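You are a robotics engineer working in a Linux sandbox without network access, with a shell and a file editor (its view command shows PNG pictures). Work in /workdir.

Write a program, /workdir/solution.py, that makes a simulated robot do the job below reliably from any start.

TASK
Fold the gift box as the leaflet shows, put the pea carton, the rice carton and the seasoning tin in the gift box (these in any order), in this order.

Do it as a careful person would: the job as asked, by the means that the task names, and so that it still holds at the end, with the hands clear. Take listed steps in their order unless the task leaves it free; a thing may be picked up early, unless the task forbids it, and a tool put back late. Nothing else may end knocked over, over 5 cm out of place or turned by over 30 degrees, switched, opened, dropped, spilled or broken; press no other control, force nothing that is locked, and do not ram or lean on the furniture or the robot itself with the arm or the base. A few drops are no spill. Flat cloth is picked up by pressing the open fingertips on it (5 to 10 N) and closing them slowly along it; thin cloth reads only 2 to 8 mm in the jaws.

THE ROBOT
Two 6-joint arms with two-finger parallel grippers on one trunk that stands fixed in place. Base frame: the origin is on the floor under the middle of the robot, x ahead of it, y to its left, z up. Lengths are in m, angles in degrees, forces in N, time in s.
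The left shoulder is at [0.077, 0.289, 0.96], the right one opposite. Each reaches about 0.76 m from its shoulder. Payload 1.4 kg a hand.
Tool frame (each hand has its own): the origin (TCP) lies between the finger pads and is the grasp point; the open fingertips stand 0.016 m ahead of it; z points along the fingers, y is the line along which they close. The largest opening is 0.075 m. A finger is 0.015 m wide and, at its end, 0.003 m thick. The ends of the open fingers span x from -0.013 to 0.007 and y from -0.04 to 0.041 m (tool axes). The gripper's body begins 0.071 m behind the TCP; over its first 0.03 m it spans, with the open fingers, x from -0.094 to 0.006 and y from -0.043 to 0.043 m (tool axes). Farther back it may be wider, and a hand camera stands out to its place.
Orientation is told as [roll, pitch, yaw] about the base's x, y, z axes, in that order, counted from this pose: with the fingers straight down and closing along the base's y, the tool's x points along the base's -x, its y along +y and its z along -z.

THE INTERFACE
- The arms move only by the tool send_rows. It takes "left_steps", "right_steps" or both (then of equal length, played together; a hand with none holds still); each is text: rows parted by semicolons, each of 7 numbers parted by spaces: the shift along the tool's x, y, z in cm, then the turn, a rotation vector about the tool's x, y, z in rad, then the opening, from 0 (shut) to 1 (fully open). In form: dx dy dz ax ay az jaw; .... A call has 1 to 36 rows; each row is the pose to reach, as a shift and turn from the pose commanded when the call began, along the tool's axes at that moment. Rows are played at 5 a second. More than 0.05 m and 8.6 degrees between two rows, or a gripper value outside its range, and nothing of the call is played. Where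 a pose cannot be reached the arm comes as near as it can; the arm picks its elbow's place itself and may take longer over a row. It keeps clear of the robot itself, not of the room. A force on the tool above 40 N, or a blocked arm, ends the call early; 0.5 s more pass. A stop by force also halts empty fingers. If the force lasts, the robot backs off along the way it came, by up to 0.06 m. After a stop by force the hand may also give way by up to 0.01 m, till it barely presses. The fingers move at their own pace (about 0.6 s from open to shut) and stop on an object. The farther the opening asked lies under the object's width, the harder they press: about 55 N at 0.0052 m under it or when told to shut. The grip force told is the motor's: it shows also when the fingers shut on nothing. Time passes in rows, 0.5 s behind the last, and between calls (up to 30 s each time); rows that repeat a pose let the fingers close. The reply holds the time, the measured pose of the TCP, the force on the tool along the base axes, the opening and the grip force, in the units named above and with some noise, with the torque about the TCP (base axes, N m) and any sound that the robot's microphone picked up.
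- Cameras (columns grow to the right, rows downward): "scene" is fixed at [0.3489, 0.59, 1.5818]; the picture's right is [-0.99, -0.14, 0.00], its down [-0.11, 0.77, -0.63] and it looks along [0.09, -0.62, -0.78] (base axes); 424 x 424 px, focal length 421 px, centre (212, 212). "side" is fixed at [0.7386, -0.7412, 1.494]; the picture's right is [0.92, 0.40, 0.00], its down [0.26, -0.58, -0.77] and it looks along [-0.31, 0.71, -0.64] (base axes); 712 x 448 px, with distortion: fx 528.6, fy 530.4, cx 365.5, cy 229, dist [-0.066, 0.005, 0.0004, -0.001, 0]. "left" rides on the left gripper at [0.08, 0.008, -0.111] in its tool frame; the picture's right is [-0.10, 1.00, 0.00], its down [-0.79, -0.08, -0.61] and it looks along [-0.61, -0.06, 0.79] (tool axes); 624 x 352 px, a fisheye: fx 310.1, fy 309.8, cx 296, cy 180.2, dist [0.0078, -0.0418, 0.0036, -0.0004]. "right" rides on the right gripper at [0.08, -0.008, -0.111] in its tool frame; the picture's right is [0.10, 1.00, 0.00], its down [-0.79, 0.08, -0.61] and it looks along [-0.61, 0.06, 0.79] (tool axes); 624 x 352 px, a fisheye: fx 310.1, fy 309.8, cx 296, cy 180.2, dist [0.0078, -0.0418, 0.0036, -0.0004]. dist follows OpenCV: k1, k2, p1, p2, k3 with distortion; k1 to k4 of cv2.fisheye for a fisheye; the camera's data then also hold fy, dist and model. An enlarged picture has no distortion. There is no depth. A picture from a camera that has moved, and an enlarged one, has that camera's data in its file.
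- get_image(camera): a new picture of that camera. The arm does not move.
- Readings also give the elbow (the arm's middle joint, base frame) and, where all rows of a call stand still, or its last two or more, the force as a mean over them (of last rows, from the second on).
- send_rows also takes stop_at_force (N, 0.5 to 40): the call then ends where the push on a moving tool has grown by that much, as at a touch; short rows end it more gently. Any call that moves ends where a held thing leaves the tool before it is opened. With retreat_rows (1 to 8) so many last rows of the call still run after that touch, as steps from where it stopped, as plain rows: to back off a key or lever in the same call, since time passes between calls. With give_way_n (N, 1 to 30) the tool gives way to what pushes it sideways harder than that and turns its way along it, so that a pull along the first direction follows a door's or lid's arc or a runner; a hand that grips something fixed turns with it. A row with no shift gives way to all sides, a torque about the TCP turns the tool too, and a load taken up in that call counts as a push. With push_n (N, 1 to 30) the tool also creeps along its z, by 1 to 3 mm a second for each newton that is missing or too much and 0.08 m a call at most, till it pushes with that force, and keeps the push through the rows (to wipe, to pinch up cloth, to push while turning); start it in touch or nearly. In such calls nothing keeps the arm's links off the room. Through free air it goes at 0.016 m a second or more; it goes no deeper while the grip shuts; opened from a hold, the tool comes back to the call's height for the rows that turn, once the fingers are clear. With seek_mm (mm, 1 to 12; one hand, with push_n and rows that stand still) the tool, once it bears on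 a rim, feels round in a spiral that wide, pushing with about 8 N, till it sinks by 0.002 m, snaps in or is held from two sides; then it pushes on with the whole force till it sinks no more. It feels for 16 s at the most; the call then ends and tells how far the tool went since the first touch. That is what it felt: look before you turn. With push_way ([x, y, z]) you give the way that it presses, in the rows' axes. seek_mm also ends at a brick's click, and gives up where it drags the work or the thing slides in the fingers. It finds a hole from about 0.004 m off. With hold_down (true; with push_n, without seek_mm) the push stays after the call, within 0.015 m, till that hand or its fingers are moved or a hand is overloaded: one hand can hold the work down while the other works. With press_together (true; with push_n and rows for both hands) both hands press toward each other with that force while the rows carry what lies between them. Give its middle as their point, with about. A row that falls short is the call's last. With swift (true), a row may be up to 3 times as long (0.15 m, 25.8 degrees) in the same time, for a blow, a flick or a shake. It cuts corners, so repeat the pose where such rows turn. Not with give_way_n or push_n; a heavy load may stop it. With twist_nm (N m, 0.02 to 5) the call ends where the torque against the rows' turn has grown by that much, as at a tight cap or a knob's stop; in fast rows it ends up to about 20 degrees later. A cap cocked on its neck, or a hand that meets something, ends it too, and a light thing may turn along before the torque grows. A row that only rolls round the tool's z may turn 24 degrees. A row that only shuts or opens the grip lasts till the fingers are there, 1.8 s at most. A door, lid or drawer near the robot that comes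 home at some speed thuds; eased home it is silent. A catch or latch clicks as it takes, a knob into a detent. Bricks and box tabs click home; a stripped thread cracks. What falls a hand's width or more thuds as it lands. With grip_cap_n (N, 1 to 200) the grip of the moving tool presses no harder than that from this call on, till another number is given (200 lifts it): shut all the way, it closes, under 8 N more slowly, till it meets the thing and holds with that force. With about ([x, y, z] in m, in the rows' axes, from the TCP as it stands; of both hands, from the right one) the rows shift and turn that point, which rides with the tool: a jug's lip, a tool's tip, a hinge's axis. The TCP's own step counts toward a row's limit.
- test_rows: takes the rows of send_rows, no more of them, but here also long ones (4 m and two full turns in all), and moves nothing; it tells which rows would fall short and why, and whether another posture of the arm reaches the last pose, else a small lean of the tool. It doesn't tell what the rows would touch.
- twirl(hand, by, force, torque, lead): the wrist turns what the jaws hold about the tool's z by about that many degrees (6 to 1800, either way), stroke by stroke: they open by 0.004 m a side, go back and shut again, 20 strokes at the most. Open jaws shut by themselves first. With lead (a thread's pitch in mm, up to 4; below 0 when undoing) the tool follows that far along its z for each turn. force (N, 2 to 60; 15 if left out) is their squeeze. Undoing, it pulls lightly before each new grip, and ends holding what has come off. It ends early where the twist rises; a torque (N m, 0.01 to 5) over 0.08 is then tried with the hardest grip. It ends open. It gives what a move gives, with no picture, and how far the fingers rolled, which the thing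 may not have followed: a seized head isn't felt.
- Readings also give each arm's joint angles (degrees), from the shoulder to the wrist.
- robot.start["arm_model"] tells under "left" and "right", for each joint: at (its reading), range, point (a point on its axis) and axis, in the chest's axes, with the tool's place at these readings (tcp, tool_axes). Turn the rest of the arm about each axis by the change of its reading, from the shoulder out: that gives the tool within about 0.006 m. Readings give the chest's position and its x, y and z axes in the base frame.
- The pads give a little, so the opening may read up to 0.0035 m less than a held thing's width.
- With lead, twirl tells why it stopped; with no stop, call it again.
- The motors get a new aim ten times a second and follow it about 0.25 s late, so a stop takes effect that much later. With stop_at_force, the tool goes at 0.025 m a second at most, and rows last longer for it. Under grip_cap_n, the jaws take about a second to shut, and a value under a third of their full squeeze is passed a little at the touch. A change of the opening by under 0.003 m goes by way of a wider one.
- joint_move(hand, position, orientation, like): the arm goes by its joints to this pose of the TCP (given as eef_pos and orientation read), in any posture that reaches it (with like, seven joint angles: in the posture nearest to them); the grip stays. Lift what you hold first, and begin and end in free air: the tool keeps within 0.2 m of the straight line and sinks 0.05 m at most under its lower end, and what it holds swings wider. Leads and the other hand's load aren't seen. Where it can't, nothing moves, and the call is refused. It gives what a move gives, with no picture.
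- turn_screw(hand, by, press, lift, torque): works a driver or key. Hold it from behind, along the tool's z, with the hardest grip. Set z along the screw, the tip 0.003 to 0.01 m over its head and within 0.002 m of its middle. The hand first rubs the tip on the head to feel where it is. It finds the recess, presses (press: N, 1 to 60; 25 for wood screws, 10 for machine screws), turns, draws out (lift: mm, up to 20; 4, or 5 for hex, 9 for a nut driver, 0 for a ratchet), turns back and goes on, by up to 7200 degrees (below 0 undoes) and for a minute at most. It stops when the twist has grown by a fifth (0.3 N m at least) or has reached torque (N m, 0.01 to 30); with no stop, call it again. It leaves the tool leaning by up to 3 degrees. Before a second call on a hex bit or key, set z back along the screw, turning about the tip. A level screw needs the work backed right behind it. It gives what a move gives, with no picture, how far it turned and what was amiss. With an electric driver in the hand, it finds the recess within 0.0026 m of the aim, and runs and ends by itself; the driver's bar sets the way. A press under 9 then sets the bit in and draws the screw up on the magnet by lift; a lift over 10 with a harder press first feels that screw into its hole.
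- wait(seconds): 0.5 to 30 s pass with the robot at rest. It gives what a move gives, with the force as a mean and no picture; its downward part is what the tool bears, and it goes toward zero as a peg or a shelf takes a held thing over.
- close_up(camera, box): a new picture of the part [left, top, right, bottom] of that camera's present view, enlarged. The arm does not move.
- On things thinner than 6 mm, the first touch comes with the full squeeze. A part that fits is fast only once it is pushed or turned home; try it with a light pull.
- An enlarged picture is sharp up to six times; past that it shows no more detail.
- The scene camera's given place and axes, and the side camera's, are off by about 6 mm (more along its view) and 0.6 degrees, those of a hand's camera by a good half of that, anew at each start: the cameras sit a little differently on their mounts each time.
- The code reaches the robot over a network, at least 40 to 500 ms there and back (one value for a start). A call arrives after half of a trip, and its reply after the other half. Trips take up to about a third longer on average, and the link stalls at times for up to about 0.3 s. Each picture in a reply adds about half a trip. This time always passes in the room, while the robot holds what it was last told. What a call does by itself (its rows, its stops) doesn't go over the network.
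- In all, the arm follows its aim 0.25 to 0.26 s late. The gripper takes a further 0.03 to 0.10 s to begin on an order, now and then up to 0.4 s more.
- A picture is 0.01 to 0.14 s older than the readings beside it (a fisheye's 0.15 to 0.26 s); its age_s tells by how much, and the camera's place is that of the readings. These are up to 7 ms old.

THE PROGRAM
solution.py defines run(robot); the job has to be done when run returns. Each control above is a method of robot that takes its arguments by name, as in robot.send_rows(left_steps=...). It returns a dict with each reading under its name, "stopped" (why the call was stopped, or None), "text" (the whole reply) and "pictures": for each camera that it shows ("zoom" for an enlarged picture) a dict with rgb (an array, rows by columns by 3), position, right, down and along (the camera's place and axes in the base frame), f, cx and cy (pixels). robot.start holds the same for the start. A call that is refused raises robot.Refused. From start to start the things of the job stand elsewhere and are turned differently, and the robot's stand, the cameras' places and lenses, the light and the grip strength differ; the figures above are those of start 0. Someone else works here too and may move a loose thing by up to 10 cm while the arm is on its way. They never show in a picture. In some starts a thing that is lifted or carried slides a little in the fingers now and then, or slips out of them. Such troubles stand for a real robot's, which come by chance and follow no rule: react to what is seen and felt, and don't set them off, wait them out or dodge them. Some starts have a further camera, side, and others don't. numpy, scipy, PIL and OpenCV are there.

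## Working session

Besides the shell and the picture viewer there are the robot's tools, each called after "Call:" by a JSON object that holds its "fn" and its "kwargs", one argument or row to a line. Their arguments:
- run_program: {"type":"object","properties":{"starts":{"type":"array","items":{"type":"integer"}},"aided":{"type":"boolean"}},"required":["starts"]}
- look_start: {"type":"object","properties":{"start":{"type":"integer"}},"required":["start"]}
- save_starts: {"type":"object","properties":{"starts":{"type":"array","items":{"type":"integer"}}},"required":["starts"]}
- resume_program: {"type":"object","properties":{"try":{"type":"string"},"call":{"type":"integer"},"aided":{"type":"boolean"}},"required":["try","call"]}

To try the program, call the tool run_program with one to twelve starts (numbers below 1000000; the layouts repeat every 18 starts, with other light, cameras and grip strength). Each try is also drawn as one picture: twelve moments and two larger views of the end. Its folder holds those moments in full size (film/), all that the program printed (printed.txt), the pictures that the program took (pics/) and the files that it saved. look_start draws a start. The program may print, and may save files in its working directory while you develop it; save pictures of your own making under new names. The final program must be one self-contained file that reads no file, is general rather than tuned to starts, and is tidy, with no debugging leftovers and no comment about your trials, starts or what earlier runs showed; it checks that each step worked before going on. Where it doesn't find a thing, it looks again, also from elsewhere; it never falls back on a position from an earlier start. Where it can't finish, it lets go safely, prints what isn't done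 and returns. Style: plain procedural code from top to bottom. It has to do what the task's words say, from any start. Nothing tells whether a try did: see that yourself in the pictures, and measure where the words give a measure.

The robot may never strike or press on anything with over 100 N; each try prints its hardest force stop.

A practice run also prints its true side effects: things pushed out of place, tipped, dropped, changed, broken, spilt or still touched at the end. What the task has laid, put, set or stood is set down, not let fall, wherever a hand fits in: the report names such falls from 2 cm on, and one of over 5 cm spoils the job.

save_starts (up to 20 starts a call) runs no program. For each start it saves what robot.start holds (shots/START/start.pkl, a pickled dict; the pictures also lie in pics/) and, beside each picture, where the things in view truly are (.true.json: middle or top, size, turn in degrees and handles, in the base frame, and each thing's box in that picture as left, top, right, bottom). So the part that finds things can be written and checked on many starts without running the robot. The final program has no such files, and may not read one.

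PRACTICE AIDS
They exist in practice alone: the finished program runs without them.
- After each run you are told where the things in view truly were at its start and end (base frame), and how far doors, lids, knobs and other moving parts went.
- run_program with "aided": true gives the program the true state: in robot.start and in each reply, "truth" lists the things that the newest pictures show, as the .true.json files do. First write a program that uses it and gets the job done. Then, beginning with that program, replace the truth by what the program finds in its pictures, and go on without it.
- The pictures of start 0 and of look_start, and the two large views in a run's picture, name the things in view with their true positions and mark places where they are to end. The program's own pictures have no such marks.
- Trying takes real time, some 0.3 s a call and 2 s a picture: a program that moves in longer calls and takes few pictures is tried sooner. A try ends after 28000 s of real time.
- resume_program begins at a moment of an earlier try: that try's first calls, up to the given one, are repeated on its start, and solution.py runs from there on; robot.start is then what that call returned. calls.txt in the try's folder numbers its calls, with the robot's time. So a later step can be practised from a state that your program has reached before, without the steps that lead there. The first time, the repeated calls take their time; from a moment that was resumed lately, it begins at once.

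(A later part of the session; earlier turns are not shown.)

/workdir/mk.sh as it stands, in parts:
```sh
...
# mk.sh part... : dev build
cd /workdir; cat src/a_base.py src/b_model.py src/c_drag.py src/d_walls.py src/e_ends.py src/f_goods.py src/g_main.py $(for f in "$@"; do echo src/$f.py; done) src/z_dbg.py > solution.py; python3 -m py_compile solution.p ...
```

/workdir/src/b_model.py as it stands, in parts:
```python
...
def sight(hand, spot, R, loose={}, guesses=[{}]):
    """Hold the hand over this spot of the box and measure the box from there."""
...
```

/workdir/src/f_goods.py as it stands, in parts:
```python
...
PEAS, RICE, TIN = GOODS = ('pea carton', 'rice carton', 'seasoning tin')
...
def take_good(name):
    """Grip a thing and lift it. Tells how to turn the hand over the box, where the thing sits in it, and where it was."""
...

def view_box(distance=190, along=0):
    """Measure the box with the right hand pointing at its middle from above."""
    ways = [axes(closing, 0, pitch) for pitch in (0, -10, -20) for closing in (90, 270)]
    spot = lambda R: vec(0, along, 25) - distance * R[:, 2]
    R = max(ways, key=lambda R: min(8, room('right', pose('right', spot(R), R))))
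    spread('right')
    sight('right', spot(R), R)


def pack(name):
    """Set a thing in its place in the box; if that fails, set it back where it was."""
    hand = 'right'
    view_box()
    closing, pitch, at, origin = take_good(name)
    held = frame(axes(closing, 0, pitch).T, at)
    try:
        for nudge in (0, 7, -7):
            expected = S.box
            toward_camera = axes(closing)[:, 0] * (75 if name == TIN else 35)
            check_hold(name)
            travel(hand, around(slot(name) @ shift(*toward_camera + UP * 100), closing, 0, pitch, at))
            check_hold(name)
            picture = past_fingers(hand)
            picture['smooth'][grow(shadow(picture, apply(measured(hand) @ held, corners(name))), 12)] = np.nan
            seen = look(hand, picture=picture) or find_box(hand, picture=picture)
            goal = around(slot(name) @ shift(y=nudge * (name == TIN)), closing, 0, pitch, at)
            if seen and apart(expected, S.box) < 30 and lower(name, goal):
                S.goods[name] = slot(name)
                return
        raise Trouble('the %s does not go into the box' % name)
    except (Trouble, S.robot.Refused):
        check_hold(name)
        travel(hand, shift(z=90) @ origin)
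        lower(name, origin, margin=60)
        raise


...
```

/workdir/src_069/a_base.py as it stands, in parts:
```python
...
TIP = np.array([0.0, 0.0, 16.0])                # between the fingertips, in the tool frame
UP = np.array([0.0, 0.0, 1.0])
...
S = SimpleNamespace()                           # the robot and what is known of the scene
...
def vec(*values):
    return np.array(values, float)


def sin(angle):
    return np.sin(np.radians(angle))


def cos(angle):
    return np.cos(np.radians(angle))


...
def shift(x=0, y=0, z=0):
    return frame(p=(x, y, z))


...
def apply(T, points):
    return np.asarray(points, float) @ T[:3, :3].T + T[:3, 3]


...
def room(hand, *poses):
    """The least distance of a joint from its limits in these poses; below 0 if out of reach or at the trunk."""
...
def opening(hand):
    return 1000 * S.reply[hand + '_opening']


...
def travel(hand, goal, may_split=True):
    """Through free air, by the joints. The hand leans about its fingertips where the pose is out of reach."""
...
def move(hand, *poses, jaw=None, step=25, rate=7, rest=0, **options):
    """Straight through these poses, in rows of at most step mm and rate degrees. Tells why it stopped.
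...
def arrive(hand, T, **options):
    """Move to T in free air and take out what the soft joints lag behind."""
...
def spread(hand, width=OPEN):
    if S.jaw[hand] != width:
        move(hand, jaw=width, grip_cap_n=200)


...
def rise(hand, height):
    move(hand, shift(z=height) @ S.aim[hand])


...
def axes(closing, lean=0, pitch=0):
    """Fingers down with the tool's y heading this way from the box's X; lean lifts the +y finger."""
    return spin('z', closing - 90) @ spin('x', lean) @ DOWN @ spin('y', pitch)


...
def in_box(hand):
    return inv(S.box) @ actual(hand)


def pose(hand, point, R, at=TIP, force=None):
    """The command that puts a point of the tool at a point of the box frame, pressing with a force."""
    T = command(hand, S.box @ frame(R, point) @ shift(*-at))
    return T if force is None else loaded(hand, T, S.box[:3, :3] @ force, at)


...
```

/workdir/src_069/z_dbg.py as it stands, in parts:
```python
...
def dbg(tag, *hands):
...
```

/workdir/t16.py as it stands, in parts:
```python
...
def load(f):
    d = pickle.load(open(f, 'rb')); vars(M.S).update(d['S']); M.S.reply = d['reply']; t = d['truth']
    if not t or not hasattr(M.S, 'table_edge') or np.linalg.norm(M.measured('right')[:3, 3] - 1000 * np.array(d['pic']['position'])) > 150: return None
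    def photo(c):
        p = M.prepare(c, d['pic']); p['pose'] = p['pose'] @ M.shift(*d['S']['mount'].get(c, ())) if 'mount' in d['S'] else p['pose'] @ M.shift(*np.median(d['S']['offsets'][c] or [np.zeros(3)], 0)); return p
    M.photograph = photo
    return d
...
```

```bash
cd /workdir && ls runs/071_start83 runs/069_start65; cat src/z_dbg.py | cut -c1-220; cat sm2.sh; cat src/x7.py
```

```text
runs/069_start65:
calls.txt
film
film.png
fit001.pkl
fit002.pkl
fit008.pkl
fit009.pkl
fit010.pkl
fit011.pkl
fit012.pkl
fit013.pkl
fit014.pkl
fit015.pkl
fit016.pkl
fit017.pkl
fit018.pkl
fit019.pkl
fit020.pkl
fit021.pkl
fit022.pkl
fit024.pkl
fit025.pkl
fit026.pkl
fit027.pkl
fit028.pkl
fit030.pkl
fit031.pkl
fit032.pkl
fit033.pkl
fit034.pkl
fit036.pkl
fit037.pkl
fit038.pkl
fit040.pkl
fit041.pkl
fit042.pkl
fit043.pkl
fit044.pkl
fit050.pkl
fit052.pkl
fit054.pkl
fit055.pkl
fit057.pkl
fit058.pkl
fit060.pkl
fit061.pkl
g003.png
g004.png
g005.png
g006.png
g007.png
g046.png
g047.png
g048.png
g049.png
g053.png
g056.png
g059.png
g062.png
g063.png
g064.png
good003.pkl
good004.pkl
good005.pkl
good006.pkl
good007.pkl
good046.pkl
good047.pkl
good048.pkl
good049.pkl
good053.pkl
good056.pkl
good059.pkl
good062.pkl
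good063.pkl
good064.pkl
log.txt
moves.txt
pics
printed.txt
solution.py
state023.pkl
state029.pkl
state035.pkl
state039.pkl
state045.pkl
state051.pkl

runs/071_start83:
calls.txt
film
film.png
pics
printed.txt
solution.py


import re, pickle
np.set_printoptions(precision=1, suppress=True, linewidth=200)
LOG = open('log.txt', 'w'); LOG2 = open('moves.txt', 'w'); LAST = {}; TR = {}; SEEN = set(); CNT = [0]
def dbg_reply(r):
    if r.get('truth'):
        SEEN.clear()
        for t in r['truth']: TR[t['name']] = t; SEEN.add(t['name'])
    if 'left_eef_pos' in r and r is not S.robot.start:
        CNT[0] += 1
        for h in HANDS:
            if not hasattr(S, 'aim'): break
            if h in LAST and np.abs(LAST[h] - np.r_[measured(h)[:3, 3], opening(h)]).max() < 0.6: continue
            LAST[h] = np.r_[measured(h)[:3, 3], opening(h)]
            D = S.aim[h][:3, 3] - measured(h)[:3, 3]
            print('%5.1f %s at %s rpy %s aim-at %s rot %s F %s M %s o%.1f g%.0f q %s' % (r['time_s'], h[0], measured(h)[:3, 3], vec(*r[h + '_orientation']), D, rotvec(S.aim[h][:3, :3] @ measured(h)[:3, :3].T), vec(*r[h +
        ex = [l[:130] for l in r['text'].split('\n') if not re.match(r'(left|right|chest|time|stops)[_ ]', l) and 'as much as was asked' not in l and l.strip()]
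        for l in r['text'].split('\n'):
            if 'as much as was asked' in l: print('      ', l[:200], file=LOG2)
        if ex: print('   !!', ex, file=LOG, flush=True)
def true_angles():
    if 'gift box' not in TR or not hasattr(S, 'box'): return {}
    b = TR['gift box']; flip = 1 if abs(wrap(b['yaw'] - heading(S.box))) < 90 else -1
    out = {}
    for n, t in TR.items():
        if 'now' not in t or not n.startswith('gift box '): continue
        w = n.split()[2:]; e = flip * (1 if 'right' in w else -1); s = flip * (1 if 'front' in w else -1)
        k = ('ear', s, e) if 'ear' in w else ('end', e) if 'outer' in w else ('top', e) if 'top' in w else ('inner', e) if 'inner' in w else ('wall', s)
        out[k] = (t['now'], n in SEEN)
    return out
def nm(k): return k[0][0].replace('e', 'E' if k[0] == 'end' else 'e') + ''.join('+' if v > 0 else '-' for v in k[1:])
def dbg(tag, *hands):
    s = '%4.0f %s' % (S.reply['time_s'], tag)
    for h in hands:
        T = in_box(h); y = T[:3, 1]
        s += ' | %s tip %s lean %.1f F %s o%.1f g%.0f' % (h[0], apply(T, TIP), np.degrees(np.arcsin(y[2])), (S.box[:3, :3].T @ S.reply[h + '_contact_force']).round(), opening(h), S.reply[h + '_finger_force'])
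    if hands and 'gift box' in TR:
        b = TR['gift box']; s += ' | box %s h%.0f t%s ' % ([round(v * 1000) for v in b['centre']], wrap(b['yaw'] - heading(S.box), 180) + heading(S.box), b['tilt'])
        s += ' '.join('%s%s%.0f' % (nm(k), '=' if seen else '?', v) for k, (v, seen) in sorted(true_angles().items()) if abs(v) > 1.5)
    print(s, file=LOG, flush=True)
NF = [0]
def dbg_fit(pic, fit, loose):
    NF[0] += 1; t = true_angles()
    pickle.dump(dict(pic={k: v for k, v in pic.items() if k != 'smooth'}, S={k: v for k, v in vars(S).items() if k != 'robot' and k != 'reply'}, reply={k: v for k, v in S.reply.items() if k != 'pictures'}, loose=loose, t
    if fit is None: return dbg('fit%d none' % NF[0])
    dbg('fit%d %d/%.3f d%s sd%s ' % (NF[0], fit.matched, fit.misfit, fit.change[:6], fit.doubt[:3]) + ' '.join('%s %.0f~%.0f(%s)' % (nm(k), fit.angles[k], d, '%.0f' % t[k][0] if k in t else '') for k, d in zip(loose, fit
def dbg_snap(name, cam, P=None, r=200):
    if P is None: p = S.robot.get_image(camera=cam); dbg_reply(p); p = p['pictures'][cam]
    else:
        if cam not in S.__dict__.setdefault('dbgcam', {}) or cam in HANDS: S.dbgcam[cam] = {k: v for k, v in prepare(cam, S.robot.get_image(camera=cam)['pictures'][cam]).items() if k != 'smooth'}
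        pic = S.dbgcam[cam]; Q = apply(inv(pic['pose']), P); uv = pixels(pic, Q); w = pic['f'] * r / Q[2]; H, W = pic['rgb'].shape[:2]
        p = S.robot.close_up(camera=cam, box=[int(max(0, uv[0] - w)), int(max(0, uv[1] - w)), int(min(W, uv[0] + w)), int(min(H, uv[1] + w))]); dbg_reply(p); p = p['pictures']['zoom']
    NF[0] += 1; cv2.imwrite('s%03d_%s.png' % (NF[0], name), p['rgb'][:, :, ::-1])
def dbg_true_box(want):
    b = TR['gift box']; S.box = level_frame(b['centre'][0] * 1000, b['centre'][1] * 1000, wrap(b['yaw'] - want, 180) + want)
def dbg_save():
    NF[0] += 1; dbg('SAVE state%03d' % NF[0])
    pickle.dump({k: v for k, v in vars(S).items() if k not in ('robot', 'reply', 'dbgcam')}, open('state%03d.pkl' % NF[0], 'wb'))
def dbg_load(blob):
    import base64; vars(S).update(pickle.loads(base64.b64decode(blob)))
def dbg_good(pic, name, place, match):
    NF[0] += 1; t = TR.get(name)
    s = 'good%d %s match %.2f' % (NF[0], name[:4], match)
    if place is not None:
        s += ' at %s yaw %.0f' % (place[:3, 3], heading(place) - 90)
        if t: s += ' err %s %.0f%s' % (place[:3, 3] - 1000 * vec(*t['centre']), wrap(heading(place) - 90 - t['yaw'], 180), '' if name in SEEN else '?')
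    dbg(s)
    im = pic['rgb'][:, :, ::-1].copy(); im[pic['hidden']] //= 2
    for mask, col in ((pic[name], (255, 0, 0)), (None if place is None else shadow(pic, apply(place, corners(name))), (255, 0, 255))):
        if mask is not None: cv2.drawContours(im, cv2.findContours(mask.astype(np.uint8), cv2.RETR_LIST, cv2.CHAIN_APPROX_NONE)[0], -1, col, 1)
    cv2.putText(im, '%.2f' % match, (5, 340), 0, 0.7, (0, 255, 255), 2); cv2.imwrite('g%03d.png' % NF[0], im)
    pickle.dump(dict(pic={k: v for k, v in pic.items() if k in ('rgb', 'position', 'right', 'down', 'along', 'f', 'fy', 'cx', 'cy', 'dist', 'model')}, S={k: v for k, v in vars(S).items() if k not in ('robot', 'reply', 'd
#!/bin/bash
./sm.sh $1 | sed -E "s/<heard: click, click'\]>/cc/g; s/<heard: click, click', 'stopped[^>]*>/cc<F>/g; s/<stopped (in row [0-9]+ )?\((left|right) hand\): the held[^>]*>/<left>/g; s/<stopped in row [0-9]+ \((left|right) hand\): the force[^>]*>/<F>/g; s/\| r tip.*//; s/packed \{[^},]*,[^},]*,[^}]*\}/OK/; s/([DPWCUGSe])[0-9]+/\1/g; s/ S / /g; s/== runs.[0-9]*_//" | tr -d '\n' | sed 's/start/\n/g' | cut -c1-600; echo


def where(tag, name):
    photograph('scene')
    b, t = TR['gift box'], TR[name]
    B = level_frame(b['centre'][0] * 1000, b['centre'][1] * 1000, wrap(b['yaw'] - heading(S.box), 180) + heading(S.box))
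    dbg('W %-7s true in box %s%s  in S.box %s tip %s  box-S.box %s' % (tag, apply(inv(B), 1000 * vec(*t['centre'])), '' if name in SEEN else '?', apply(inv(S.box), 1000 * vec(*t['centre'])), apply(in_box('right'), TIP), apply(inv(S.box), B[:3, 3])[:2]))


def lower(name, goal):
    hand = 'right'
    where('above', name)
    arrive(hand, shift(z=70) @ goal); where('70', name)
    move(hand, shift(z=-50) @ S.aim[hand]); where('20', name)
    move(hand, shift(z=-27) @ S.aim[hand], step=7, rest=1); where('down', name)
    height = measured(hand)[2, 3] - goal[2, 3]
    if height < 25:
        relax(hand)
        spread(hand, opening(hand) + 10); where('open', name)
    rise(hand, 100); where('up', name)
    return height < 25


def run(robot):
    begin(robot); dbg_load(STATE)
    for name in GOODS: pack(name)
```

```bash
cd /workdir && cat src/b_model.py
```

```text
# ---------------------------------------------------------------- the box and how it looks

HALF_WIDTH, HALF_LENGTH, WALL, CARD = 69, 113, 53, 3
EAR_HINGE = 110
SIDES = (1, -1)
WOOD = np.array([0.2, -0.33])                   # the table's tint in white light
CREASES = ([(kind, s) for kind in ('wall', 'end', 'top', 'inner') for s in SIDES]
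           + [('ear', s, e) for s in SIDES for e in SIDES])


def rectangle(x0, x1, y0, y1):
    return [(x0, y0), (x1, y0), (x1, y1), (x0, y1)]


def panels(angles):
    """The frame (in the box frame) and the outline of every panel at these crease angles."""
    floor = shift(z=CARD / 2)
    parts = [(floor, rectangle(-HALF_WIDTH, HALF_WIDTH, -HALF_LENGTH, HALF_LENGTH))]
    for s in SIDES:
        wall = floor @ np.diag([s, 1, 1, 1]) @ shift(HALF_WIDTH) @ turn('y', -angles['wall', s])
        parts.append((wall, rectangle(0, WALL, -EAR_HINGE, EAR_HINGE)))
        for e in SIDES:
            ear = wall @ np.diag([1, e, 1, 1]) @ shift(y=EAR_HINGE) @ turn('x', angles['ear', s, e])
            parts.append((ear, [(4.5, 0), (51.6, 0), (49.6, 37), (37, 64), (5, 64)]))
        end = floor @ np.diag([1, s, 1, 1]) @ shift(y=HALF_LENGTH) @ turn('x', angles['end', s])
        top = end @ shift(y=WALL) @ turn('x', angles['top', s])
        inner = top @ shift(y=7) @ turn('x', angles['inner', s])
        parts += [(end, rectangle(-HALF_WIDTH, HALF_WIDTH, 0, WALL)), (top, rectangle(-66, 66, 0, 7)),
                  (inner, [(-66, 0), (66, 0), (64, 51), (-64, 51)])]
    return [(T, np.array(outline, float)) for T, outline in parts]


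def pixels(picture, points):
    """Where points, given in the camera's frame, show in its picture."""
    x, y, z = np.moveaxis(points, -1, 0)
    if picture.get('model') == 'fisheye':
        radius = np.hypot(x, y) + 1e-9
        theta = np.arctan2(radius, z)
        bent = theta * np.polyval([*picture['dist'][::-1], 1], theta ** 2)
        u, v = np.where(theta < 1.3, bent, 9) / radius * np.array([x, y])
    else:
        u, v = np.array([x, y]) / np.maximum(z, 1e-3)
        if 'dist' in picture:
            k1, k2, p1, p2, k3 = picture['dist']
            r2 = np.minimum(u * u + v * v, 3)
            gain = np.polyval([k3, k2, k1, 1], r2)
            u, v = (u * gain + 2 * p1 * u * v + p2 * (r2 + 2 * u * u),
                    v * gain + 2 * p2 * u * v + p1 * (r2 + 2 * v * v))
    return np.stack([picture['cx'] + picture['f'] * u, picture['cy'] + picture.get('fy', picture['f']) * v], -1) - 0.5


def colours(picture, uv):
    """Smoothed colours at pixel positions (a grid of them); nan outside the picture."""
    uv = np.clip(uv, -9, 9999).astype(np.float32)
    return cv2.remap(picture['smooth'], uv[..., 0], uv[..., 1], cv2.INTER_LINEAR, borderValue=(np.nan,) * 3)


def redness(rgb):
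    """About 0.65 on the card and 0 or less on wood and on grey, in sun and shade."""
    return np.log(rgb[..., 0] * rgb[..., 2] / rgb[..., 1] ** 2)


def warm(rgb):
    """True on wood and card, not on grey."""
    return rgb[..., 0] > 1.4 * rgb[..., 2]


def tint(rgb):
    return np.log(rgb[..., [0, 2]] / rgb[..., 1:2])


def prepare(camera, picture):
    R = rotmat(rotvec(np.array([picture['right'], picture['down'], picture['along']]).T))
    place = frame(R, 1000 * vec(*picture['position']))
    smooth = (cv2.GaussianBlur(picture['rgb'].astype(np.float32), (0, 0), 0.7) + 4) * S.gains.get(camera, 1)
    red = smooth[redness(smooth) > 0.5]
    return dict(picture, pose=place, smooth=smooth, card=np.median(red, 0) if len(red) > 200 else vec(160, 60, 60))


def photograph(camera):
    if camera in HANDS:
        wait(0.6)       # a picture is older than its readings, so the arm has to stand still
    reply = S.robot.get_image(camera=camera)
    dbg_reply(reply)
    picture = prepare(camera, reply['pictures'][camera])
    if camera in HANDS:
        picture['pose'] = picture['pose'] @ shift(*mount_offset(camera, picture))
    return picture


def shadow(picture, points):
    """The pixels that a convex body with these corners covers."""
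    uv = np.clip(pixels(picture, apply(inv(picture['pose']), points)), -2000, 2000)
    hull = cv2.convexHull(np.round(16 * uv).astype(np.int32))
    return cv2.fillConvexPoly(np.zeros(picture['rgb'].shape[:2], np.uint8), hull, 1, shift=4).view(bool)


def grow(mask, reach):
    return cv2.dilate(mask.astype(np.uint8), np.ones((2 * reach + 1,) * 2, np.uint8)).view(bool)


def own_fingers(picture, hand, tool):
    """The pixels that the gripper covers in its camera's picture."""
    outline = ((6, -1.5, 19), (6, 5.5, 19), (6, 28.5, -56), (6, 12.5, -85), (-70, -2.5, -62))
    parts = [[(x, side * (opening(hand) / 2 + y), z) for x, y, z in outline] for side in SIDES]
    parts.append([(8, y, z) for y in (-52, 0, 52) for z in (-62, -95)])
    return np.any([shadow(picture, apply(tool, part)) for part in parts], 0)


def past_fingers(hand):
    """A new picture with the gripper blanked out."""
    picture = photograph(hand)
    picture['smooth'][own_fingers(picture, hand, measured(hand)) & ~warm(picture['smooth'])] = np.nan
    return picture


def white_balance(picture):
    """The gains that give the table, the warmer half of what shows where it is, its usual colour."""
    x, y = np.meshgrid(np.arange(310, 520, 10), np.arange(-500, 500, 10))
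    rgb = colours(picture, pixels(picture, apply(inv(picture['pose']), np.dstack([x, y, 0 * x + S.table]))))
    tints = tint(rgb[redness(rgb) < 0.25])
    warmth = tints[:, 0] - tints[:, 1]
    red, blue = np.exp(WOOD - np.median(tints[warmth >= np.median(warmth)], 0))
    return np.float32([red, 1, blue])


def find_fingertip(picture, uv):
    """The pixel of the dark fingertip that is expected near uv; None without a light background."""
    u, v = np.round(uv).astype(int)
    patch = cv2.resize(picture['smooth'][v - 18:v + 44, u - 30:u + 31, 0], None, fx=4, fy=4,
                       interpolation=cv2.INTER_CUBIC)
    row, coarse = 4 * 54, cv2.blur(patch, (32, 16))
    column = coarse[row].argmin()
    dark, light = coarse[row, column], np.median(patch[:40, 60:180])
    labels = cv2.connectedComponents((patch < (dark + light) / 2).astype(np.uint8))[1]
    rows, columns = np.nonzero(labels == labels[row, column])
    if light < 1.4 * dark or rows.min() < 4:
        return None
    return vec(u - 30, v - 18) + (vec(columns[rows < rows.min() + 12].mean(), rows.min()) + 0.5) / 4 - 0.5


def mount_offset(hand, picture):
    """How far the hand's camera sits from its given place, going by every sight of its own open fingertips."""
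    tips = apply(inv(picture['pose']) @ measured(hand), [(6.2, 39.4 * side, 16) for side in SIDES])
    seen = [find_fingertip(picture, uv) for uv in pixels(picture, tips)]
    if opening(hand) > OPEN - 1 and all(uv is not None for uv in seen):
        J = np.array([(pixels(picture, tips - e) - pixels(picture, tips)).ravel() for e in np.eye(3)]).T
        error = (np.array(seen) - pixels(picture, tips)).ravel()
        offset = np.linalg.solve(J.T @ J + np.eye(3) / 30, J.T @ error)
        if np.abs(J @ offset - error).max() < 2 and np.linalg.norm(offset) < 18:
            S.offsets[hand].append(offset)
            if len(S.offsets[hand]) < 4: dbg('mount %s %s' % (hand, offset.round(1)))  # dbg
    return np.median(S.offsets[hand] or [np.zeros(3)], 0)


def on_panels(parts, index, local):
    T = np.array([part[0] for part in parts])[index]
    return np.einsum('nij,nj->ni', T[:, :3, :3], local) + T[:, :3, 3]


def hits_card(parts, eye, points):
    """Whether the rays from the eye through these points meet any panel."""
    hit = np.zeros(len(points), bool)
    for T, outline in parts:
        start = apply(inv(T), eye)
        ray = apply(inv(T), points) - start
        edge = np.roll(outline, -1, 0) - outline
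        for z in (-CARD / 2, 0, CARD / 2):
            reach = (z - start[2]) / np.where(abs(ray[:, 2]) < 1e-9, 1e-9, ray[:, 2])
            spot = (start[:2] + reach[:, None] * ray[:, :2])[:, None] - outline
            hit |= (reach > 0) & (edge[:, 0] * spot[..., 1] >= edge[:, 1] * spot[..., 0]).all(1)
    return hit


def silhouette(picture, box, parts):
    """Points of the box's outline in a picture: panel, place on it, pixel, outward normal, weight."""
    view = inv(picture['pose']) @ box
    eye = inv(view)[:3, 3]
    rows = []
    for i, (T, outline) in enumerate(parts):
        own = apply(inv(T), eye)
        for p, q in zip(outline, np.roll(outline, -1, 0)):
            count = max(1, int(np.linalg.norm(q - p) / 5))
            along = (q - p) / np.linalg.norm(q - p)
            out = vec(along[1], -along[0])
            face = -np.sign(own[2] * (out @ (own[:2] - p)))
            rows += [(i, *(p + (k + 0.5) / count * (q - p)), face * CARD / 2, *along, 0, *out, face, np.sign(own[2]))
                     for k in range(count)]
    rows = np.array(rows)
    index, local = rows[:, 0].astype(int), rows[:, 1:4]
    points = on_panels(parts, index, local)
    along, out = (on_panels(parts, index, local + rows[:, k:k + 3]) - points for k in (4, 7))
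    across = np.cross(along, points - eye)
    across *= (np.sign((across * out).sum(1)) / (np.linalg.norm(across, axis=1) + 1e-9))[:, None]
    pixel = np.linalg.norm(points - eye, axis=1, keepdims=True) / picture['f']
    keep = ~hits_card(parts, eye, points + across * pixel) & ~hits_card(parts, eye, points + 4 * across * pixel)
    local[:, 2] = rows[:, 10] * CARD / 2        # the cut edges are brown: the red ends on the near face
    points = on_panels(parts, index, local)
    uv = pixels(picture, apply(view, points))
    tangent = pixels(picture, apply(view, points + along)) - uv
    length = np.linalg.norm(tangent, axis=1) + 1e-9
    normal = tangent[:, ::-1] * [1, -1] / length[:, None]
    normal *= np.sign(((pixels(picture, apply(view, points + across)) - uv) * normal).sum(1))[:, None]
    keep &= (uv > 3).all(1) & (uv < vec(*picture['rgb'].shape[1::-1]) - 4).all(1)
    return index[keep], local[keep], uv[keep], normal[keep], np.minimum(1, 1.25 * length[keep])


def find_edges(picture, uv, normal, reach):
    """How far along each normal the card's red ends on wood or something lighter; nan where it does not."""
    steps = np.arange(-reach - 4, reach + 12.1)
    rgb = colours(picture, uv[:, None] + steps[None, :, None] * normal[:, None])
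    k = np.arange(3, len(steps) - 12)
    goes_on = np.any([redness(rgb[:, k + d] + rgb[:, k + d + 1]) > 0.35 for d in (6, 8, 10)], 0)
    inside, outside = (rgb[:, k - 2] + rgb[:, k - 1]) / 2, (rgb[:, k + 2] + rgb[:, k + 3]) / 2
    before, after = ((rgb[:, k + d] - (inside + outside) / 2) @ [1, -2, 1] for d in (0, 1))
    light = outside[..., 1] > inside[..., 1] * np.where(warm(outside), 0.6, 1.15)
    edge = ((redness(inside) > 0.4) & (redness(inside) - redness(outside) > 0.45) & (redness(outside) < 0.3)
            & light & (before >= 0) & (after < 0) & ~goes_on)
    at = np.where(edge, steps[k] + before / np.where(edge, before - after, 1), np.inf)
    nearest = at[np.arange(len(uv)), np.abs(at).argmin(1)]
    return np.where(np.isfinite(nearest), nearest, np.nan)


def fit_box(picture, box, angles, doubt, loose, pivot):
    """Fit the box's pose (doubt: x, y, z, roll, pitch, yaw) and its loose creases to a picture."""
    view = inv(picture['pose'])
    sigma = np.r_[doubt, list(loose.values())]
    x = np.zeros(len(sigma))

    def state(x):
        T = shift(*x[:3]) @ about(rotmat(np.r_[x[3:5], 0]), pivot) @ box @ turn('z', x[5])
        return T, {**angles, **{name: angles[name] + change for name, change in zip(loose, x[6:])}}

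    for reach in (36, 30, 24, 18, 12, 8, 5, 3, 3):
        T, now = state(x)
        index, local, uv, normal, weight = silhouette(picture, T, panels(now))
        error = find_edges(picture, uv, normal, reach) if len(uv) else np.zeros(0)
        seen = ~np.isnan(error)
        if seen.sum() < 10:
            return None
        index, local, uv, normal, weight, error = (v[seen] for v in (index, local, uv, normal, weight, error))
        J = []
        for nudge in 0.01 * np.eye(len(x)):
            T, now = state(x + nudge)
            moved = pixels(picture, apply(view @ T, on_panels(panels(now), index, local)))
            J.append(((moved - uv) * normal).sum(1) / 0.01)
        J, change, scale = np.transpose(J), np.zeros(len(x)), max(0.5, reach / 6)
        for width in scale * vec(3, 3, 1, 1, 1, 1):
            w = weight / (1 + ((error - J @ change) / width) ** 2) / (3 * scale) ** 2
            H = J.T @ (J * w[:, None]) + np.diag(sigma ** -2.0)
            change = np.linalg.solve(H, J.T @ (w * error) - x / sigma ** 2)
        x += change
    T, now = state(x)
    matched = uv[abs(error) < 2]
    traced = len(np.unique(matched // 7, axis=0))       # edges that show on top of each other count once
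    fit = SimpleNamespace(box=T, angles=now, matched=len(matched), traced=traced, misfit=misfit(picture, T, panels(now)))
    fit.change, fit.doubt = x, np.sqrt(np.diag(inv(H)))  # dbg
    return fit


def misfit(picture, box, parts):
    """The area that shows card where the model has none, or wood where it has some, as a share of the card."""
    view = inv(picture['pose']) @ box
    x, y = np.meshgrid(np.arange(-140, 141, 4), np.arange(-240, 241, 4))
    ground = np.dstack([x, y, 0 * x])
    shown = card_evidence(picture, pixels(picture, apply(view, ground)))
    mouth = [(shift(z=WALL), np.array(rectangle(-HALF_WIDTH, HALF_WIDTH, -EAR_HINGE, EAR_HINGE)))]
    eye = inv(view)[:3, 3]
    covered, within = (hits_card(some, eye, ground.reshape(-1, 3)).reshape(x.shape) for some in (parts, mouth))
    labels = cv2.connectedComponents(grow(covered | (shown == 1), 2).astype(np.uint8))[1]
    card = (shown == 1) & np.isin(labels, labels[covered])      # the leaflet shows red too
    return solid(np.where(covered, (shown == -1) & ~within, card)).sum() / (card.sum() + 1)


def solid(mask):
    """A mask without its specks and thin lines."""
    return cv2.morphologyEx(mask.astype(np.uint8), cv2.MORPH_OPEN, np.ones((3, 3), np.uint8))


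def card_evidence(picture, uv):
    """1 where pixels show the card, -1 where they show bare wood, else 0 (it may be hidden there)."""
    rgb = colours(picture, uv)
    red, green, blue = np.moveaxis(rgb / picture['card'], -1, 0)
    return (redness(rgb) > 0.45) * 1.0 - ((redness(rgb) < 0.2) & (green > 1.2) & (red > 0.58 * blue))


def search_box(pictures):
    """The level pose in which the box, folded as it now is, best covers the red in these pictures."""
    cell, margin = 6, 45
    x, y = np.meshgrid(np.arange(-150, S.leaflet + 210, cell), np.arange(-450, 900, cell), indexing='ij')
    points = np.vstack([apply(T, np.c_[0.7 * outline + 0.3 * outline.mean(0), np.zeros(len(outline))])
                        for T, outline in panels(S.angles)]
                       + [[(u, v, CARD) for u in (-60, 0, 60) for v in (-100, -50, 0, 50, 100)]]
                       + [on_panels(panels(S.angles), [i] * 5, np.c_[[46] * 5, np.linspace(-80, 80, 5), [0] * 5])
                          for i in (1, 7)])
    layer = np.round(points[:, 2] / 12).astype(int)
    maps = {k: sum(card_evidence(p, pixels(p, apply(inv(p['pose']), np.dstack([x, y, 0 * x + S.table + 12 * k]))))
                   for p in pictures) for k in set(layer)}
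    maps = {k: cv2.GaussianBlur(m, (0, 0), 1.2) for k, m in maps.items()}
    best = (-np.inf, None)
    for direction in heading(S.box) + np.arange(-88, 90, 4):
        steps = np.round(points @ spin('z', direction - 90).T / cell).astype(int)[:, :2] + margin
        score = sum(maps[k][i:i + len(x) - 2 * margin, j:j + x.shape[1] - 2 * margin] for k, (i, j) in zip(layer, steps))
        i, j = np.add(np.unravel_index(score.argmax(), score.shape), margin)
        if score.max() > best[0]:
            best = (score.max(), level_frame(x[i, j], y[i, j], direction))
    return best[1] if best[0] > 0.3 * len(points) else None


def look(hand, loose={}, guesses=[{}], picture=None, near=None):
    """Measure the box, and with it the hand's own tilt and height error. None if it is not as thought.

    loose tells how unsure some crease angles are; guesses are other angles to begin from."""
    picture = picture or past_fingers(hand)
    tip = apply(measured(hand), TIP)
    start = about(S.tilt[hand].T, tip) @ shift(z=S.height_error[hand]) @ (S.box if near is None else near)
    fits = [fit_box(picture, start, {**S.angles, **guess}, [15, 15, 5, 2, 2, 5], loose, tip) for guess in guesses]
    merit = lambda fit: fit.traced * (1 - 5 * fit.misfit) + 4 * (fit is fits[0]) - 0.05 * apart(fit.box, start) ** 2
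    fit = max(filter(None, fits), key=merit, default=None)
    dbg_fit(picture, fit, loose)
    if fit is None or fit.matched < 30 or fit.misfit > 0.04:
        return None
    S.tilt[hand] = rotmat(np.degrees(np.cross(fit.box[:3, 2], UP)))
    box = about(S.tilt[hand], tip) @ fit.box
    S.height_error[hand] = box[2, 3] - S.table
    S.box, S.angles = level_frame(*box[:2, 3], heading(box)), fit.angles
    return fit


def find_box(hand, loose={}, guesses=[{}], picture=None):
    """Look for the box afresh, with the fixed cameras too."""
    picture = picture or past_fingers(hand)
    box = search_box([picture] + [photograph(camera) for camera in S.fixed_cameras])
    return None if box is None else look(hand, loose, guesses, picture, box)


def apart(a, b):
    """How far the ends of the box lie apart in two poses."""
    ends = [(0, HALF_LENGTH * e, 0) for e in SIDES]
    return np.linalg.norm(apply(a, ends) - apply(b, ends), axis=1).max()


def sight(hand, spot, R, loose={}, guesses=[{}]):
    """Hold the hand over this spot of the box and measure the box from there."""
    for lift in (0, 0, 50, 25):
        expected = S.box
        travel(hand, pose(hand, spot + UP * lift, R))
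        if (look(hand, loose, guesses) or find_box(hand, loose, guesses)) and apart(expected, S.box) < 40:
            return
    raise Trouble('the box cannot be made out')


def begin(robot):
    S.robot, S.reply = robot, robot.start
    if 'left_eef_pos' not in S.reply: wait(0.5)  # dbg
    S.model = robot.start['arm_model']
    S.chest = 1000 * vec(*S.reply['chest position'])
    S.aim = {hand: measured(hand) for hand in HANDS}
    S.jaw = dict.fromkeys(HANDS, OPEN)
    S.tilt = dict.fromkeys(HANDS, np.eye(3))
    S.height_error = dict.fromkeys(HANDS, 0.0)
    S.offsets = {hand: [] for hand in HANDS}
    S.gains, S.goods = {}, {}
    S.clicks, S.packed, S.lookouts = 0, set(), LOOKOUTS
    S.holding = S.curled = S.squeezed = S.folded = False
    S.angles = dict.fromkeys(CREASES, 0.0)
    S.table, S.leaflet = 740.0, 650
    S.box = np.eye(4)
    S.fixed_cameras = [name for name in ('scene', 'side') if name in robot.start['pictures']]
    for camera, picture in robot.start['pictures'].items():
        S.gains[camera] = white_balance(prepare(camera, picture))
    dbg_reply(robot.start)
```

```bash
cd /workdir && tail -3 src/z_dbg.py | cut -c200-500; tail -32 runs/069_start65/log.txt | cut -c1-200; cat > t20.py <<'E'
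import pickle,glob,numpy as np,re,sys
np.set_printoptions(precision=0,suppress=True,linewidth=200)
rows=[]
for d in sorted(sum([glob.glob('runs/%s_start*'%r) for r in sys.argv[1:]],[])):
    fs=sorted(glob.glob(d+'/good*.pkl'))
    if not fs: continue
    p=pickle.load(open(fs[-1],'rb'))
    TR=p.get('TR') or p.get('truth') or p.get('tr')
    if TR is None: print(p.keys()); break
    b=TR['gift box']; h=np.radians((b['yaw']-145+90)%180-90+145)
    Y=np.array([np.cos(h),np.sin(h),0]); X=np.array([np.sin(h),-np.cos(h),0])
    r=[]
    for n in ('pea carton','seasoning tin','rice carton'):
        v=1000*(np.array(TR[n]['centre'])-b['centre']); r+=[v@X,v@Y]
    plans=re.findall(r'plan seas.*\((.*)\)',open(d+'/log.txt').read())
    downs=re.findall(r'down (\S+)',open(d+'/log.txt').read())
    print(d[5:],np.array(r),'gap',np.array([r[3]-r[1]-47,r[5]-r[3]-47]),plans[-1:],downs[2:]); rows.append(r)
print(np.median(rows,0),np.std(rows,0))
E
python3 t20.py 060 068 069
```

```text
('robot', 'reply', 'dbgcam')}, reply={k: v for k, v in S.reply.items() if k != 'pictures'}, name=name, truth=t), open('good%03d.pkl' % NF[0], 'wb'))
 637 good49 seas match 0.96 at [ 560.8 -274.   761.6] yaw -6 err [ -1.2   0.  -10.4] 86
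 640 carry s 1 twist 58 room 42
 642 fit50 92/0.000 d[ 2.6  6.4  0.3  0.7 -0.2 -0.7] sd[1.1 2.7 0.5] 
 649 take | l tip [67.3  0.1 27.9] lean -0.2 F [ 0. -0.  1.] o2.1 g53 | box [358, 228, 742] h87 t0 e--?90 e-+=90 e+-=90 e++=90 E-=90 E+=90 i-=90 i+=90 t-=89 t+=89 w-=87 w+=90
 653 carried | l tip [68.8 10.8 29.6] lean -0.7 F [1. 4. 5.] o2.1 g53 | box [347, 75, 742] h145 t0 e--?90 e-+=90 e+-=90 e++=90 E-=90 E+=90 i-=90 i+=90 t-=89 t+=89 w-=87 w+=90
 658 SAVE state051
 661 fit52 163/0.000 d[-8.4 -1.3  2.1  0.4  1.6 -1.3] sd[2.  2.1 0.9] 
 661 plan pea carton (270, 90, 0, -10)
 665 good53 pea  match 0.98 at [ 447.  -309.9  765.9] yaw -3 err [ 2.   2.1 -6.1] -1
 669 astride [-2.4  0.  10.1] | r tip [-246.7 -304.    19.7] lean -0.0 F [ 1. -0.  1.] o74.9 g0 | box [347, 75, 741] h145 t0 e--=90 e-+?90 e+-=90 e++=90 E-=89 E+=89 i-=90 i+=90 t-=89 t+=89 w-=87 w+?90
 671 gripped | r tip [-247.1 -304.2   18.5] lean -0.1 F [ 1. -1.  0.] o43.7 g42 | box [347, 75, 741] h145 t0 e--=90 e-+?90 e+-=90 e++=90 E-=89 E+=89 i-=90 i+=90 t-=89 t+=89 w-=87 w+?90
 676 fit54 159/0.000 d[ 2.5  2.   2.9 -0.5 -0.4  0.1] sd[1.8 1.  2.1] 
 681 down -7.6 | r tip [  0.4 -57.6  11.2] lean 0.1 F [-2. -1.  1.] o43.7 g42 | box [347, 75, 741] h145 t0 e--=90 e-+=90 e+-=90 e++?90 E-=89 E+=89 i-=90 i+=90 t-=89 t+=89 w-=87 w+=90
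 689 fit55 158/0.000 d[-3.   0.7 -0.8 -0.3  0.7 -0.4] sd[2.2 2.5 0.9] 
 689 plan rice carton (90, 90, 0, -10)
 692 good56 rice match 0.98 at [ 450.  -225.9  762. ] yaw -4 err [  2.    2.1 -10. ] -2
 696 astride [-2.6 -0.  10.3] | r tip [-175.8 -258.    16. ] lean -0.1 F [ 1. -0.  0.] o74.9 g0 | box [347, 75, 741] h145 t0 e--=90 e-+?90 e+-=90 e++=90 E-=89 E+=89 i-=90 i+?90 t-=89 t+=89 w-=87 w+=90
 698 gripped | r tip [-178.6 -258.6   14.4] lean -0.3 F [-0.  0.  0.] o43.7 g42 | box [347, 75, 741] h145 t0 e--=90 e-+?90 e+-=90 e++=90 E-=89 E+=89 i-=90 i+=90 t-=89 t+=89 w-=87 w+?90
 703 fit57 130/0.000 d[ 2.6  1.1 -0.  -1.3  0.5 -0.2] sd[1.2 1.5 1.6] 
 708 down -5.9 | r tip [-1.1 59.1 13. ] lean -0.1 F [-1.  1.  1.] o43.7 g41 | box [347, 75, 741] h145 t0 e--=90 e-+=90 e+-?90 e++=90 E-=89 E+=89 i-=90 i+=90 t-=89 t+=89 w-=87 w+=90
 716 fit58 163/0.000 d[-0.1 -0.7  0.3  1.  -0.2 -0.1] sd[2.1 2.1 0.8] 
 716 plan seasoning tin (90, 0, 0, -10)
 721 good59 seas match 0.97 at [ 567.9 -270.3  760.8] yaw -21 err [  5.9   3.7 -11.2] 71
 725 astride [-0.7 -0.  11.9] | r tip [-141.  -379.8   16.7] lean -0.1 F [-0.  1.  1.] o74.9 g0 | box [347, 75, 741] h145 t0 e--=90 e-+?90 e+-=90 e++=90 E-=89 E+=89 i-=90 i+=90 t-=89 t+=89 w-?87 w+=90
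 727 gripped | r tip [-139.6 -380.1   16.5] lean 0.1 F [ 3. -5.  2.] o47.6 g42 | box [347, 75, 741] h145 t0 e--=90 e-+?90 e+-=90 e++=90 E-=89 E+=89 i-=90 i+=90 t-=89 t+=89 w-?87 w+=90
 731 fit60 94/0.000 d[-0.6 -3.  -1.3  0.1 -0.5  0. ] sd[0.9 1.4 0.6] 
 738 down -5.6 | r tip [ 2.2  0.1 15.3] lean 0.7 F [0. 0. 0.] o47.6 g42 | box [347, 75, 741] h145 t0 e--?90 e-+=90 e+-=90 e++=90 E-=89 E+=89 i-=90 i+=90 t-=89 t+=89 w-=87 w+=90
 745 fit61 170/0.000 d[-1.4  3.8  1.4  0.   0.4  0.3] sd[1.9 1.9 0.8] 
 747 good62 pea  match 0.88 at [406.7  50.6 767.8] yaw 62 err [10.7 12.6  2.8] 6
 747 good63 rice match 0.98 at [300.  109.1 770.2] yaw 53 err [ 0.  -1.9  5.2] -2
 747 good64 seas match 0.89 at [344.2  73.6 769.6] yaw -24 err [ 0.2 -4.4  4.6] -84
 747 packed {'pea carton', 'rice carton', 'seasoning tin'} | r tip [-66.6  -5.4 199.9] lean -0.5 F [2. 1. 2.] o74.5 g0 | box [347, 75, 741] h145 t0 e--=90 e-+=90 e+-=90 e++?90 E-=89 E+=89 i-=90 i+=90 Traceback (most recent call last):
  File "/workdir/t20.py", line 10, in <module>
    b=TR['gift box']; h=np.radians((b['yaw']-145+90)%180-90+145)
      ~~^^^^^^^^^^^^
KeyError: 'gift box'
```

```bash
cd /workdir && cat > t20.py <<'E'
import pickle,glob,numpy as np,re,sys
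np.set_printoptions(precision=0,suppress=True,linewidth=200)
rows=[]
for d in sorted(sum([glob.glob('runs/%s_start*'%r) for r in sys.argv[1:]],[])):
    TR={}
    for f in sorted(glob.glob(d+'/good*.pkl'))[-12:]:
        p=pickle.load(open(f,'rb')); TR[p['name']]=p['truth']
    L=open(d+'/log.txt').read()
    m=re.findall(r'packed \{.*box \[(\d+), (-?\d+), (\d+)\] h(\d+)',L)
    if not m: continue
    bx,by,bz,h=map(float,m[-1]); h=np.radians(h)
    Y=np.array([np.cos(h),np.sin(h),0]); X=np.array([np.sin(h),-np.cos(h),0])
    r=[]
    for n in ('pea carton','seasoning tin','rice carton'):
        v=1000*np.array(TR[n]['centre'])-(bx,by,bz); r+=[v@X,v@Y]
    plans=re.findall(r'plan seas.*\((.*)\)',L)
    err=re.findall(r'seas match.*err (\[.*\]).*\n.*astride (\[.*?\])',L)
    downs=re.findall(r' down (\S+) \| r tip',L)
    print(d[5:],np.array(r),'gap',np.array([r[3]-r[1]-47,r[5]-r[3]-47]),plans[-1:],downs[2:],err[-1:]); rows.append(r)
print(np.median(rows,0),np.std(rows,0))
E
python3 t20.py 060 068 069
```

```text
060_start43 [ -4. -61.   3.  -1.  -0.  58.] gap [13. 13.] ['90, 0, 0, -30'] ['1.5'] [('[-0.7  1.9 -5. ]', '[-6.4  0.  10.6]')]
060_start45 [ -2. -56.   8.   3.   4.  60.] gap [12. 10.] ['90, 0, 0, -20'] ['-1.3'] [('[ -7.7   7.1 -11. ]', '[-6.  -0.  10.1]')]
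060_start49 [  3. -60.   2.  -7.   3.  58.] gap [ 5. 18.] ['180, 180, 0, 0'] ['-4.3'] [('[  2.4   5.3 -11.1]', '[-3.1  0.  13.4]')]
060_start50 [  1. -63.  11.  -8.   3.  47.] gap [8. 8.] ['90, 180, 0, -20'] ['-6.5'] [('[  2.4   3.2 -11.3]', '[-3.6 -0.  11.2]')]
060_start51 [  1. -66.   3.  -6.   8.  57.] gap [12. 16.] ['90, 150, 0, -30'] ['-2.0'] [('[  9.5   2.  -12.6]', '[-5.4 -0.   9.5]')]
060_start52 [ -2. -62.   3.  -8.   3.  58.] gap [ 8. 19.] ['180, 195, 0, 0'] ['-2.2'] [('[-1.3  3.5 -9. ]', '[-2.1  0.  10.1]')]
060_start53 [  3. -62.   3.  -7.   5.  58.] gap [ 7. 18.] ['0, 180, 0, 0'] ['-1.8'] [('[  3.4  -0.8 -12. ]', '[-2.3 -0.  10.4]')]
060_start54 [ -1. -62.  -2.  -6.   0.  54.] gap [ 9. 13.] ['0, 0, 0, 0'] ['0.8'] [('[ 4.9  0.5 -0.2]', '[-3.5 -0.  12.7]')]
068_start48 [  0. -60.  -4.  -4.   1.  61.] gap [ 9. 19.] ['225, 195, 0, 10'] ['-1.9'] [('[ 0.2 -1.6 -7.5]', '[-3.   0.  10.7]')]
068_start57 [ -6. -61.   1. -11.   3.  59.] gap [ 2. 23.] ['180, 195, 0, 10'] ['2.5'] [('[  2.4   1.6 -10.3]', '[-4.6  0.  10. ]')]
068_start58 [  2. -62.   1.   1.  -0.  49.] gap [15.  2.] ['45, 180, 0, 0'] ['5.6'] [('[-2.3 -0.2  3.4]', '[-3.7 -0.  10.1]')]
068_start60 [  3. -58.   0.   6.   7.  62.] gap [18.  8.] ['0, 195, 0, 0'] ['2.5'] [('[-8.7 11.3 -6.4]', '[-5.1  0.  12.5]')]
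068_start61 [ -1. -61.  -0.   4.  -0.  60.] gap [17.  9.] ['90, 0, 0, -20'] ['-6.8'] [('[  3.4   1.5 -10.2]', '[-3.4 -0.  10.2]')]
068_start62 [ -0. -66.  -2.   4.   5.  58.] gap [23.  7.] ['0, 180, 0, 0'] ['0.9'] [('[-1.3  5.9 -9.3]', '[-4.1 -0.  15.7]')]
068_start64 [ -9. -64.  -1. -13.  -6.  55.] gap [ 4. 21.] ['45, 180, 0, 10'] ['-3.0'] [('[ -0.4   1.1 -15.5]', '[-3.2  0.  11. ]')]
069_start59 [ -8. -63.   9.  -8.   1.  57.] gap [ 8. 18.] ['180, 195, 0, 10'] ['5.6'] [('[ -0.4  -1.8 -13. ]', '[-1.8 -0.   9.3]')]
069_start63 [  0. -61.   2.  11.   6.  59.] gap [25.  1.] ['90, 0, 0, -20'] ['-4.8'] [('[  7.9   3.9 -14. ]', '[-0.5  0.  10.7]')]
069_start65 [ -2. -61.   1.   4.   3.  59.] gap [19.  8.] ['90, 0, 0, -10'] ['-5.6'] [('[  5.9   3.7 -11.2]', '[-0.7 -0.  11.9]')]
069_start66 [  5. -58.   8.  -6.   4.  61.] gap [ 5. 20.] ['0, 195, 0, 20'] ['7.6'] [('[-1.8  2.3 -3. ]', '[-2.8 -0.   9.6]')]
069_start67 [  6. -64.   2.  -5.   8.  60.] gap [12. 18.] ['180, 180, 0, 0'] ['-3.8'] [('[  1.7   5.8 -12.5]', '[-1.6  0.  14.6]')]
069_start68 [  2. -63.  -1.  -6.   5.  49.] gap [10.  8.] ['135, 180, 0, -20'] ['-3.1'] [('[  2.2   3.7 -12.9]', '[-3.2 -0.  12.1]')]
069_start69 [ -2. -65.   4.  -7.   5.  58.] gap [11. 17.] ['135, 150, 0, -30'] ['-1.1'] [('[  3.    4.4 -10.7]', '[-2.  -0.  10.4]')]
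069_start70 [ -1. -63.   2.  -2.   3.  59.] gap [14. 14.] ['225, 195, 0, 10'] ['6.9'] [('[  2.2  -0.2 -10.2]', '[-2.1  0.   9.7]')]
069_start71 [ -1. -60.   4. -11.   4.  58.] gap [ 2. 22.] ['0, 180, 0, 0'] ['-5.9'] [('[  4.2  -0.1 -16.3]', '[-2.3  0.  10.2]')]
069_start72 [ -3. -62.  -4.  -0.   4.  47.] gap [15.  0.] ['225, 0, 0, 0'] ['1.6'] [('[-1.9 -8.8 -5.1]', '[-3.5  0.  11.6]')]
[ -1. -62.   2.  -6.   3.  58.] [4. 2. 4. 6. 3. 4.]
```

```bash
cd /workdir && mkdir -p src_070 && cp src/*.py src_070/ && python3 - <<'E'
p='src/f_goods.py'; s=open(p).read()
old=s[s.index('def view_box('):s.index('def pack(')]
new='''def over_box(distance, along=0):
    """A spot this far from inside the box, and the axes with which the right hand points there, closing along it."""
    ways = [axes(closing, 0, pitch) for pitch in (0, -10, -20) for closing in (90, 270)]
    spot = lambda R: vec(0, along, 25) - distance * R[:, 2]
    R = max(ways, key=lambda R: min(8, room('right', pose('right', spot(R), R))))
    return spot(R), R


def view_box(distance=190, along=0):
    spread('right')
    sight('right', *over_box(distance, along))


def part_cartons():
    """Make room for the tin: go down between the cartons and open the jaws. Tells whether they opened down there."""
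    hand = 'right'
    spot, R = over_box(-5)
    travel(hand, pose(hand, spot + UP * 70, R))
    arrive(hand, pose(hand, spot + UP * 45, R), jaw=4)
    move(hand, shift(z=-45) @ S.aim[hand], step=10, rest=1)
    dbg('between', hand)
    if apply(in_box(hand), TIP)[2] < spot[2] + 12:
        move(hand, *[S.aim[hand]] * 6, jaw=np.linspace(30, 70, 6), rest=1)
    dbg('parted', hand)
    parted = opening(hand) > 60
    spread(hand, 0.8 * S.jaw[hand])
    rise(hand, 100)
    return parted


'''
s=s.replace(old,new)
s=s.replace("""    view_box()
    closing, pitch, at, origin = take_good(name)
""","""    view_box()
    if name == TIN and not S.parted:
        S.parted = part_cartons()
    closing, pitch, at, origin = take_good(name)
""")
open(p,'w').write(s)
p='src/b_model.py'; s=open(p).read()
s=s.replace("S.holding = S.curled = S.squeezed = S.folded = False","S.holding = S.curled = S.squeezed = S.folded = S.parted = False")
open(p,'w').write(s)
E
./mk.sh
```

```text
(no output)
```

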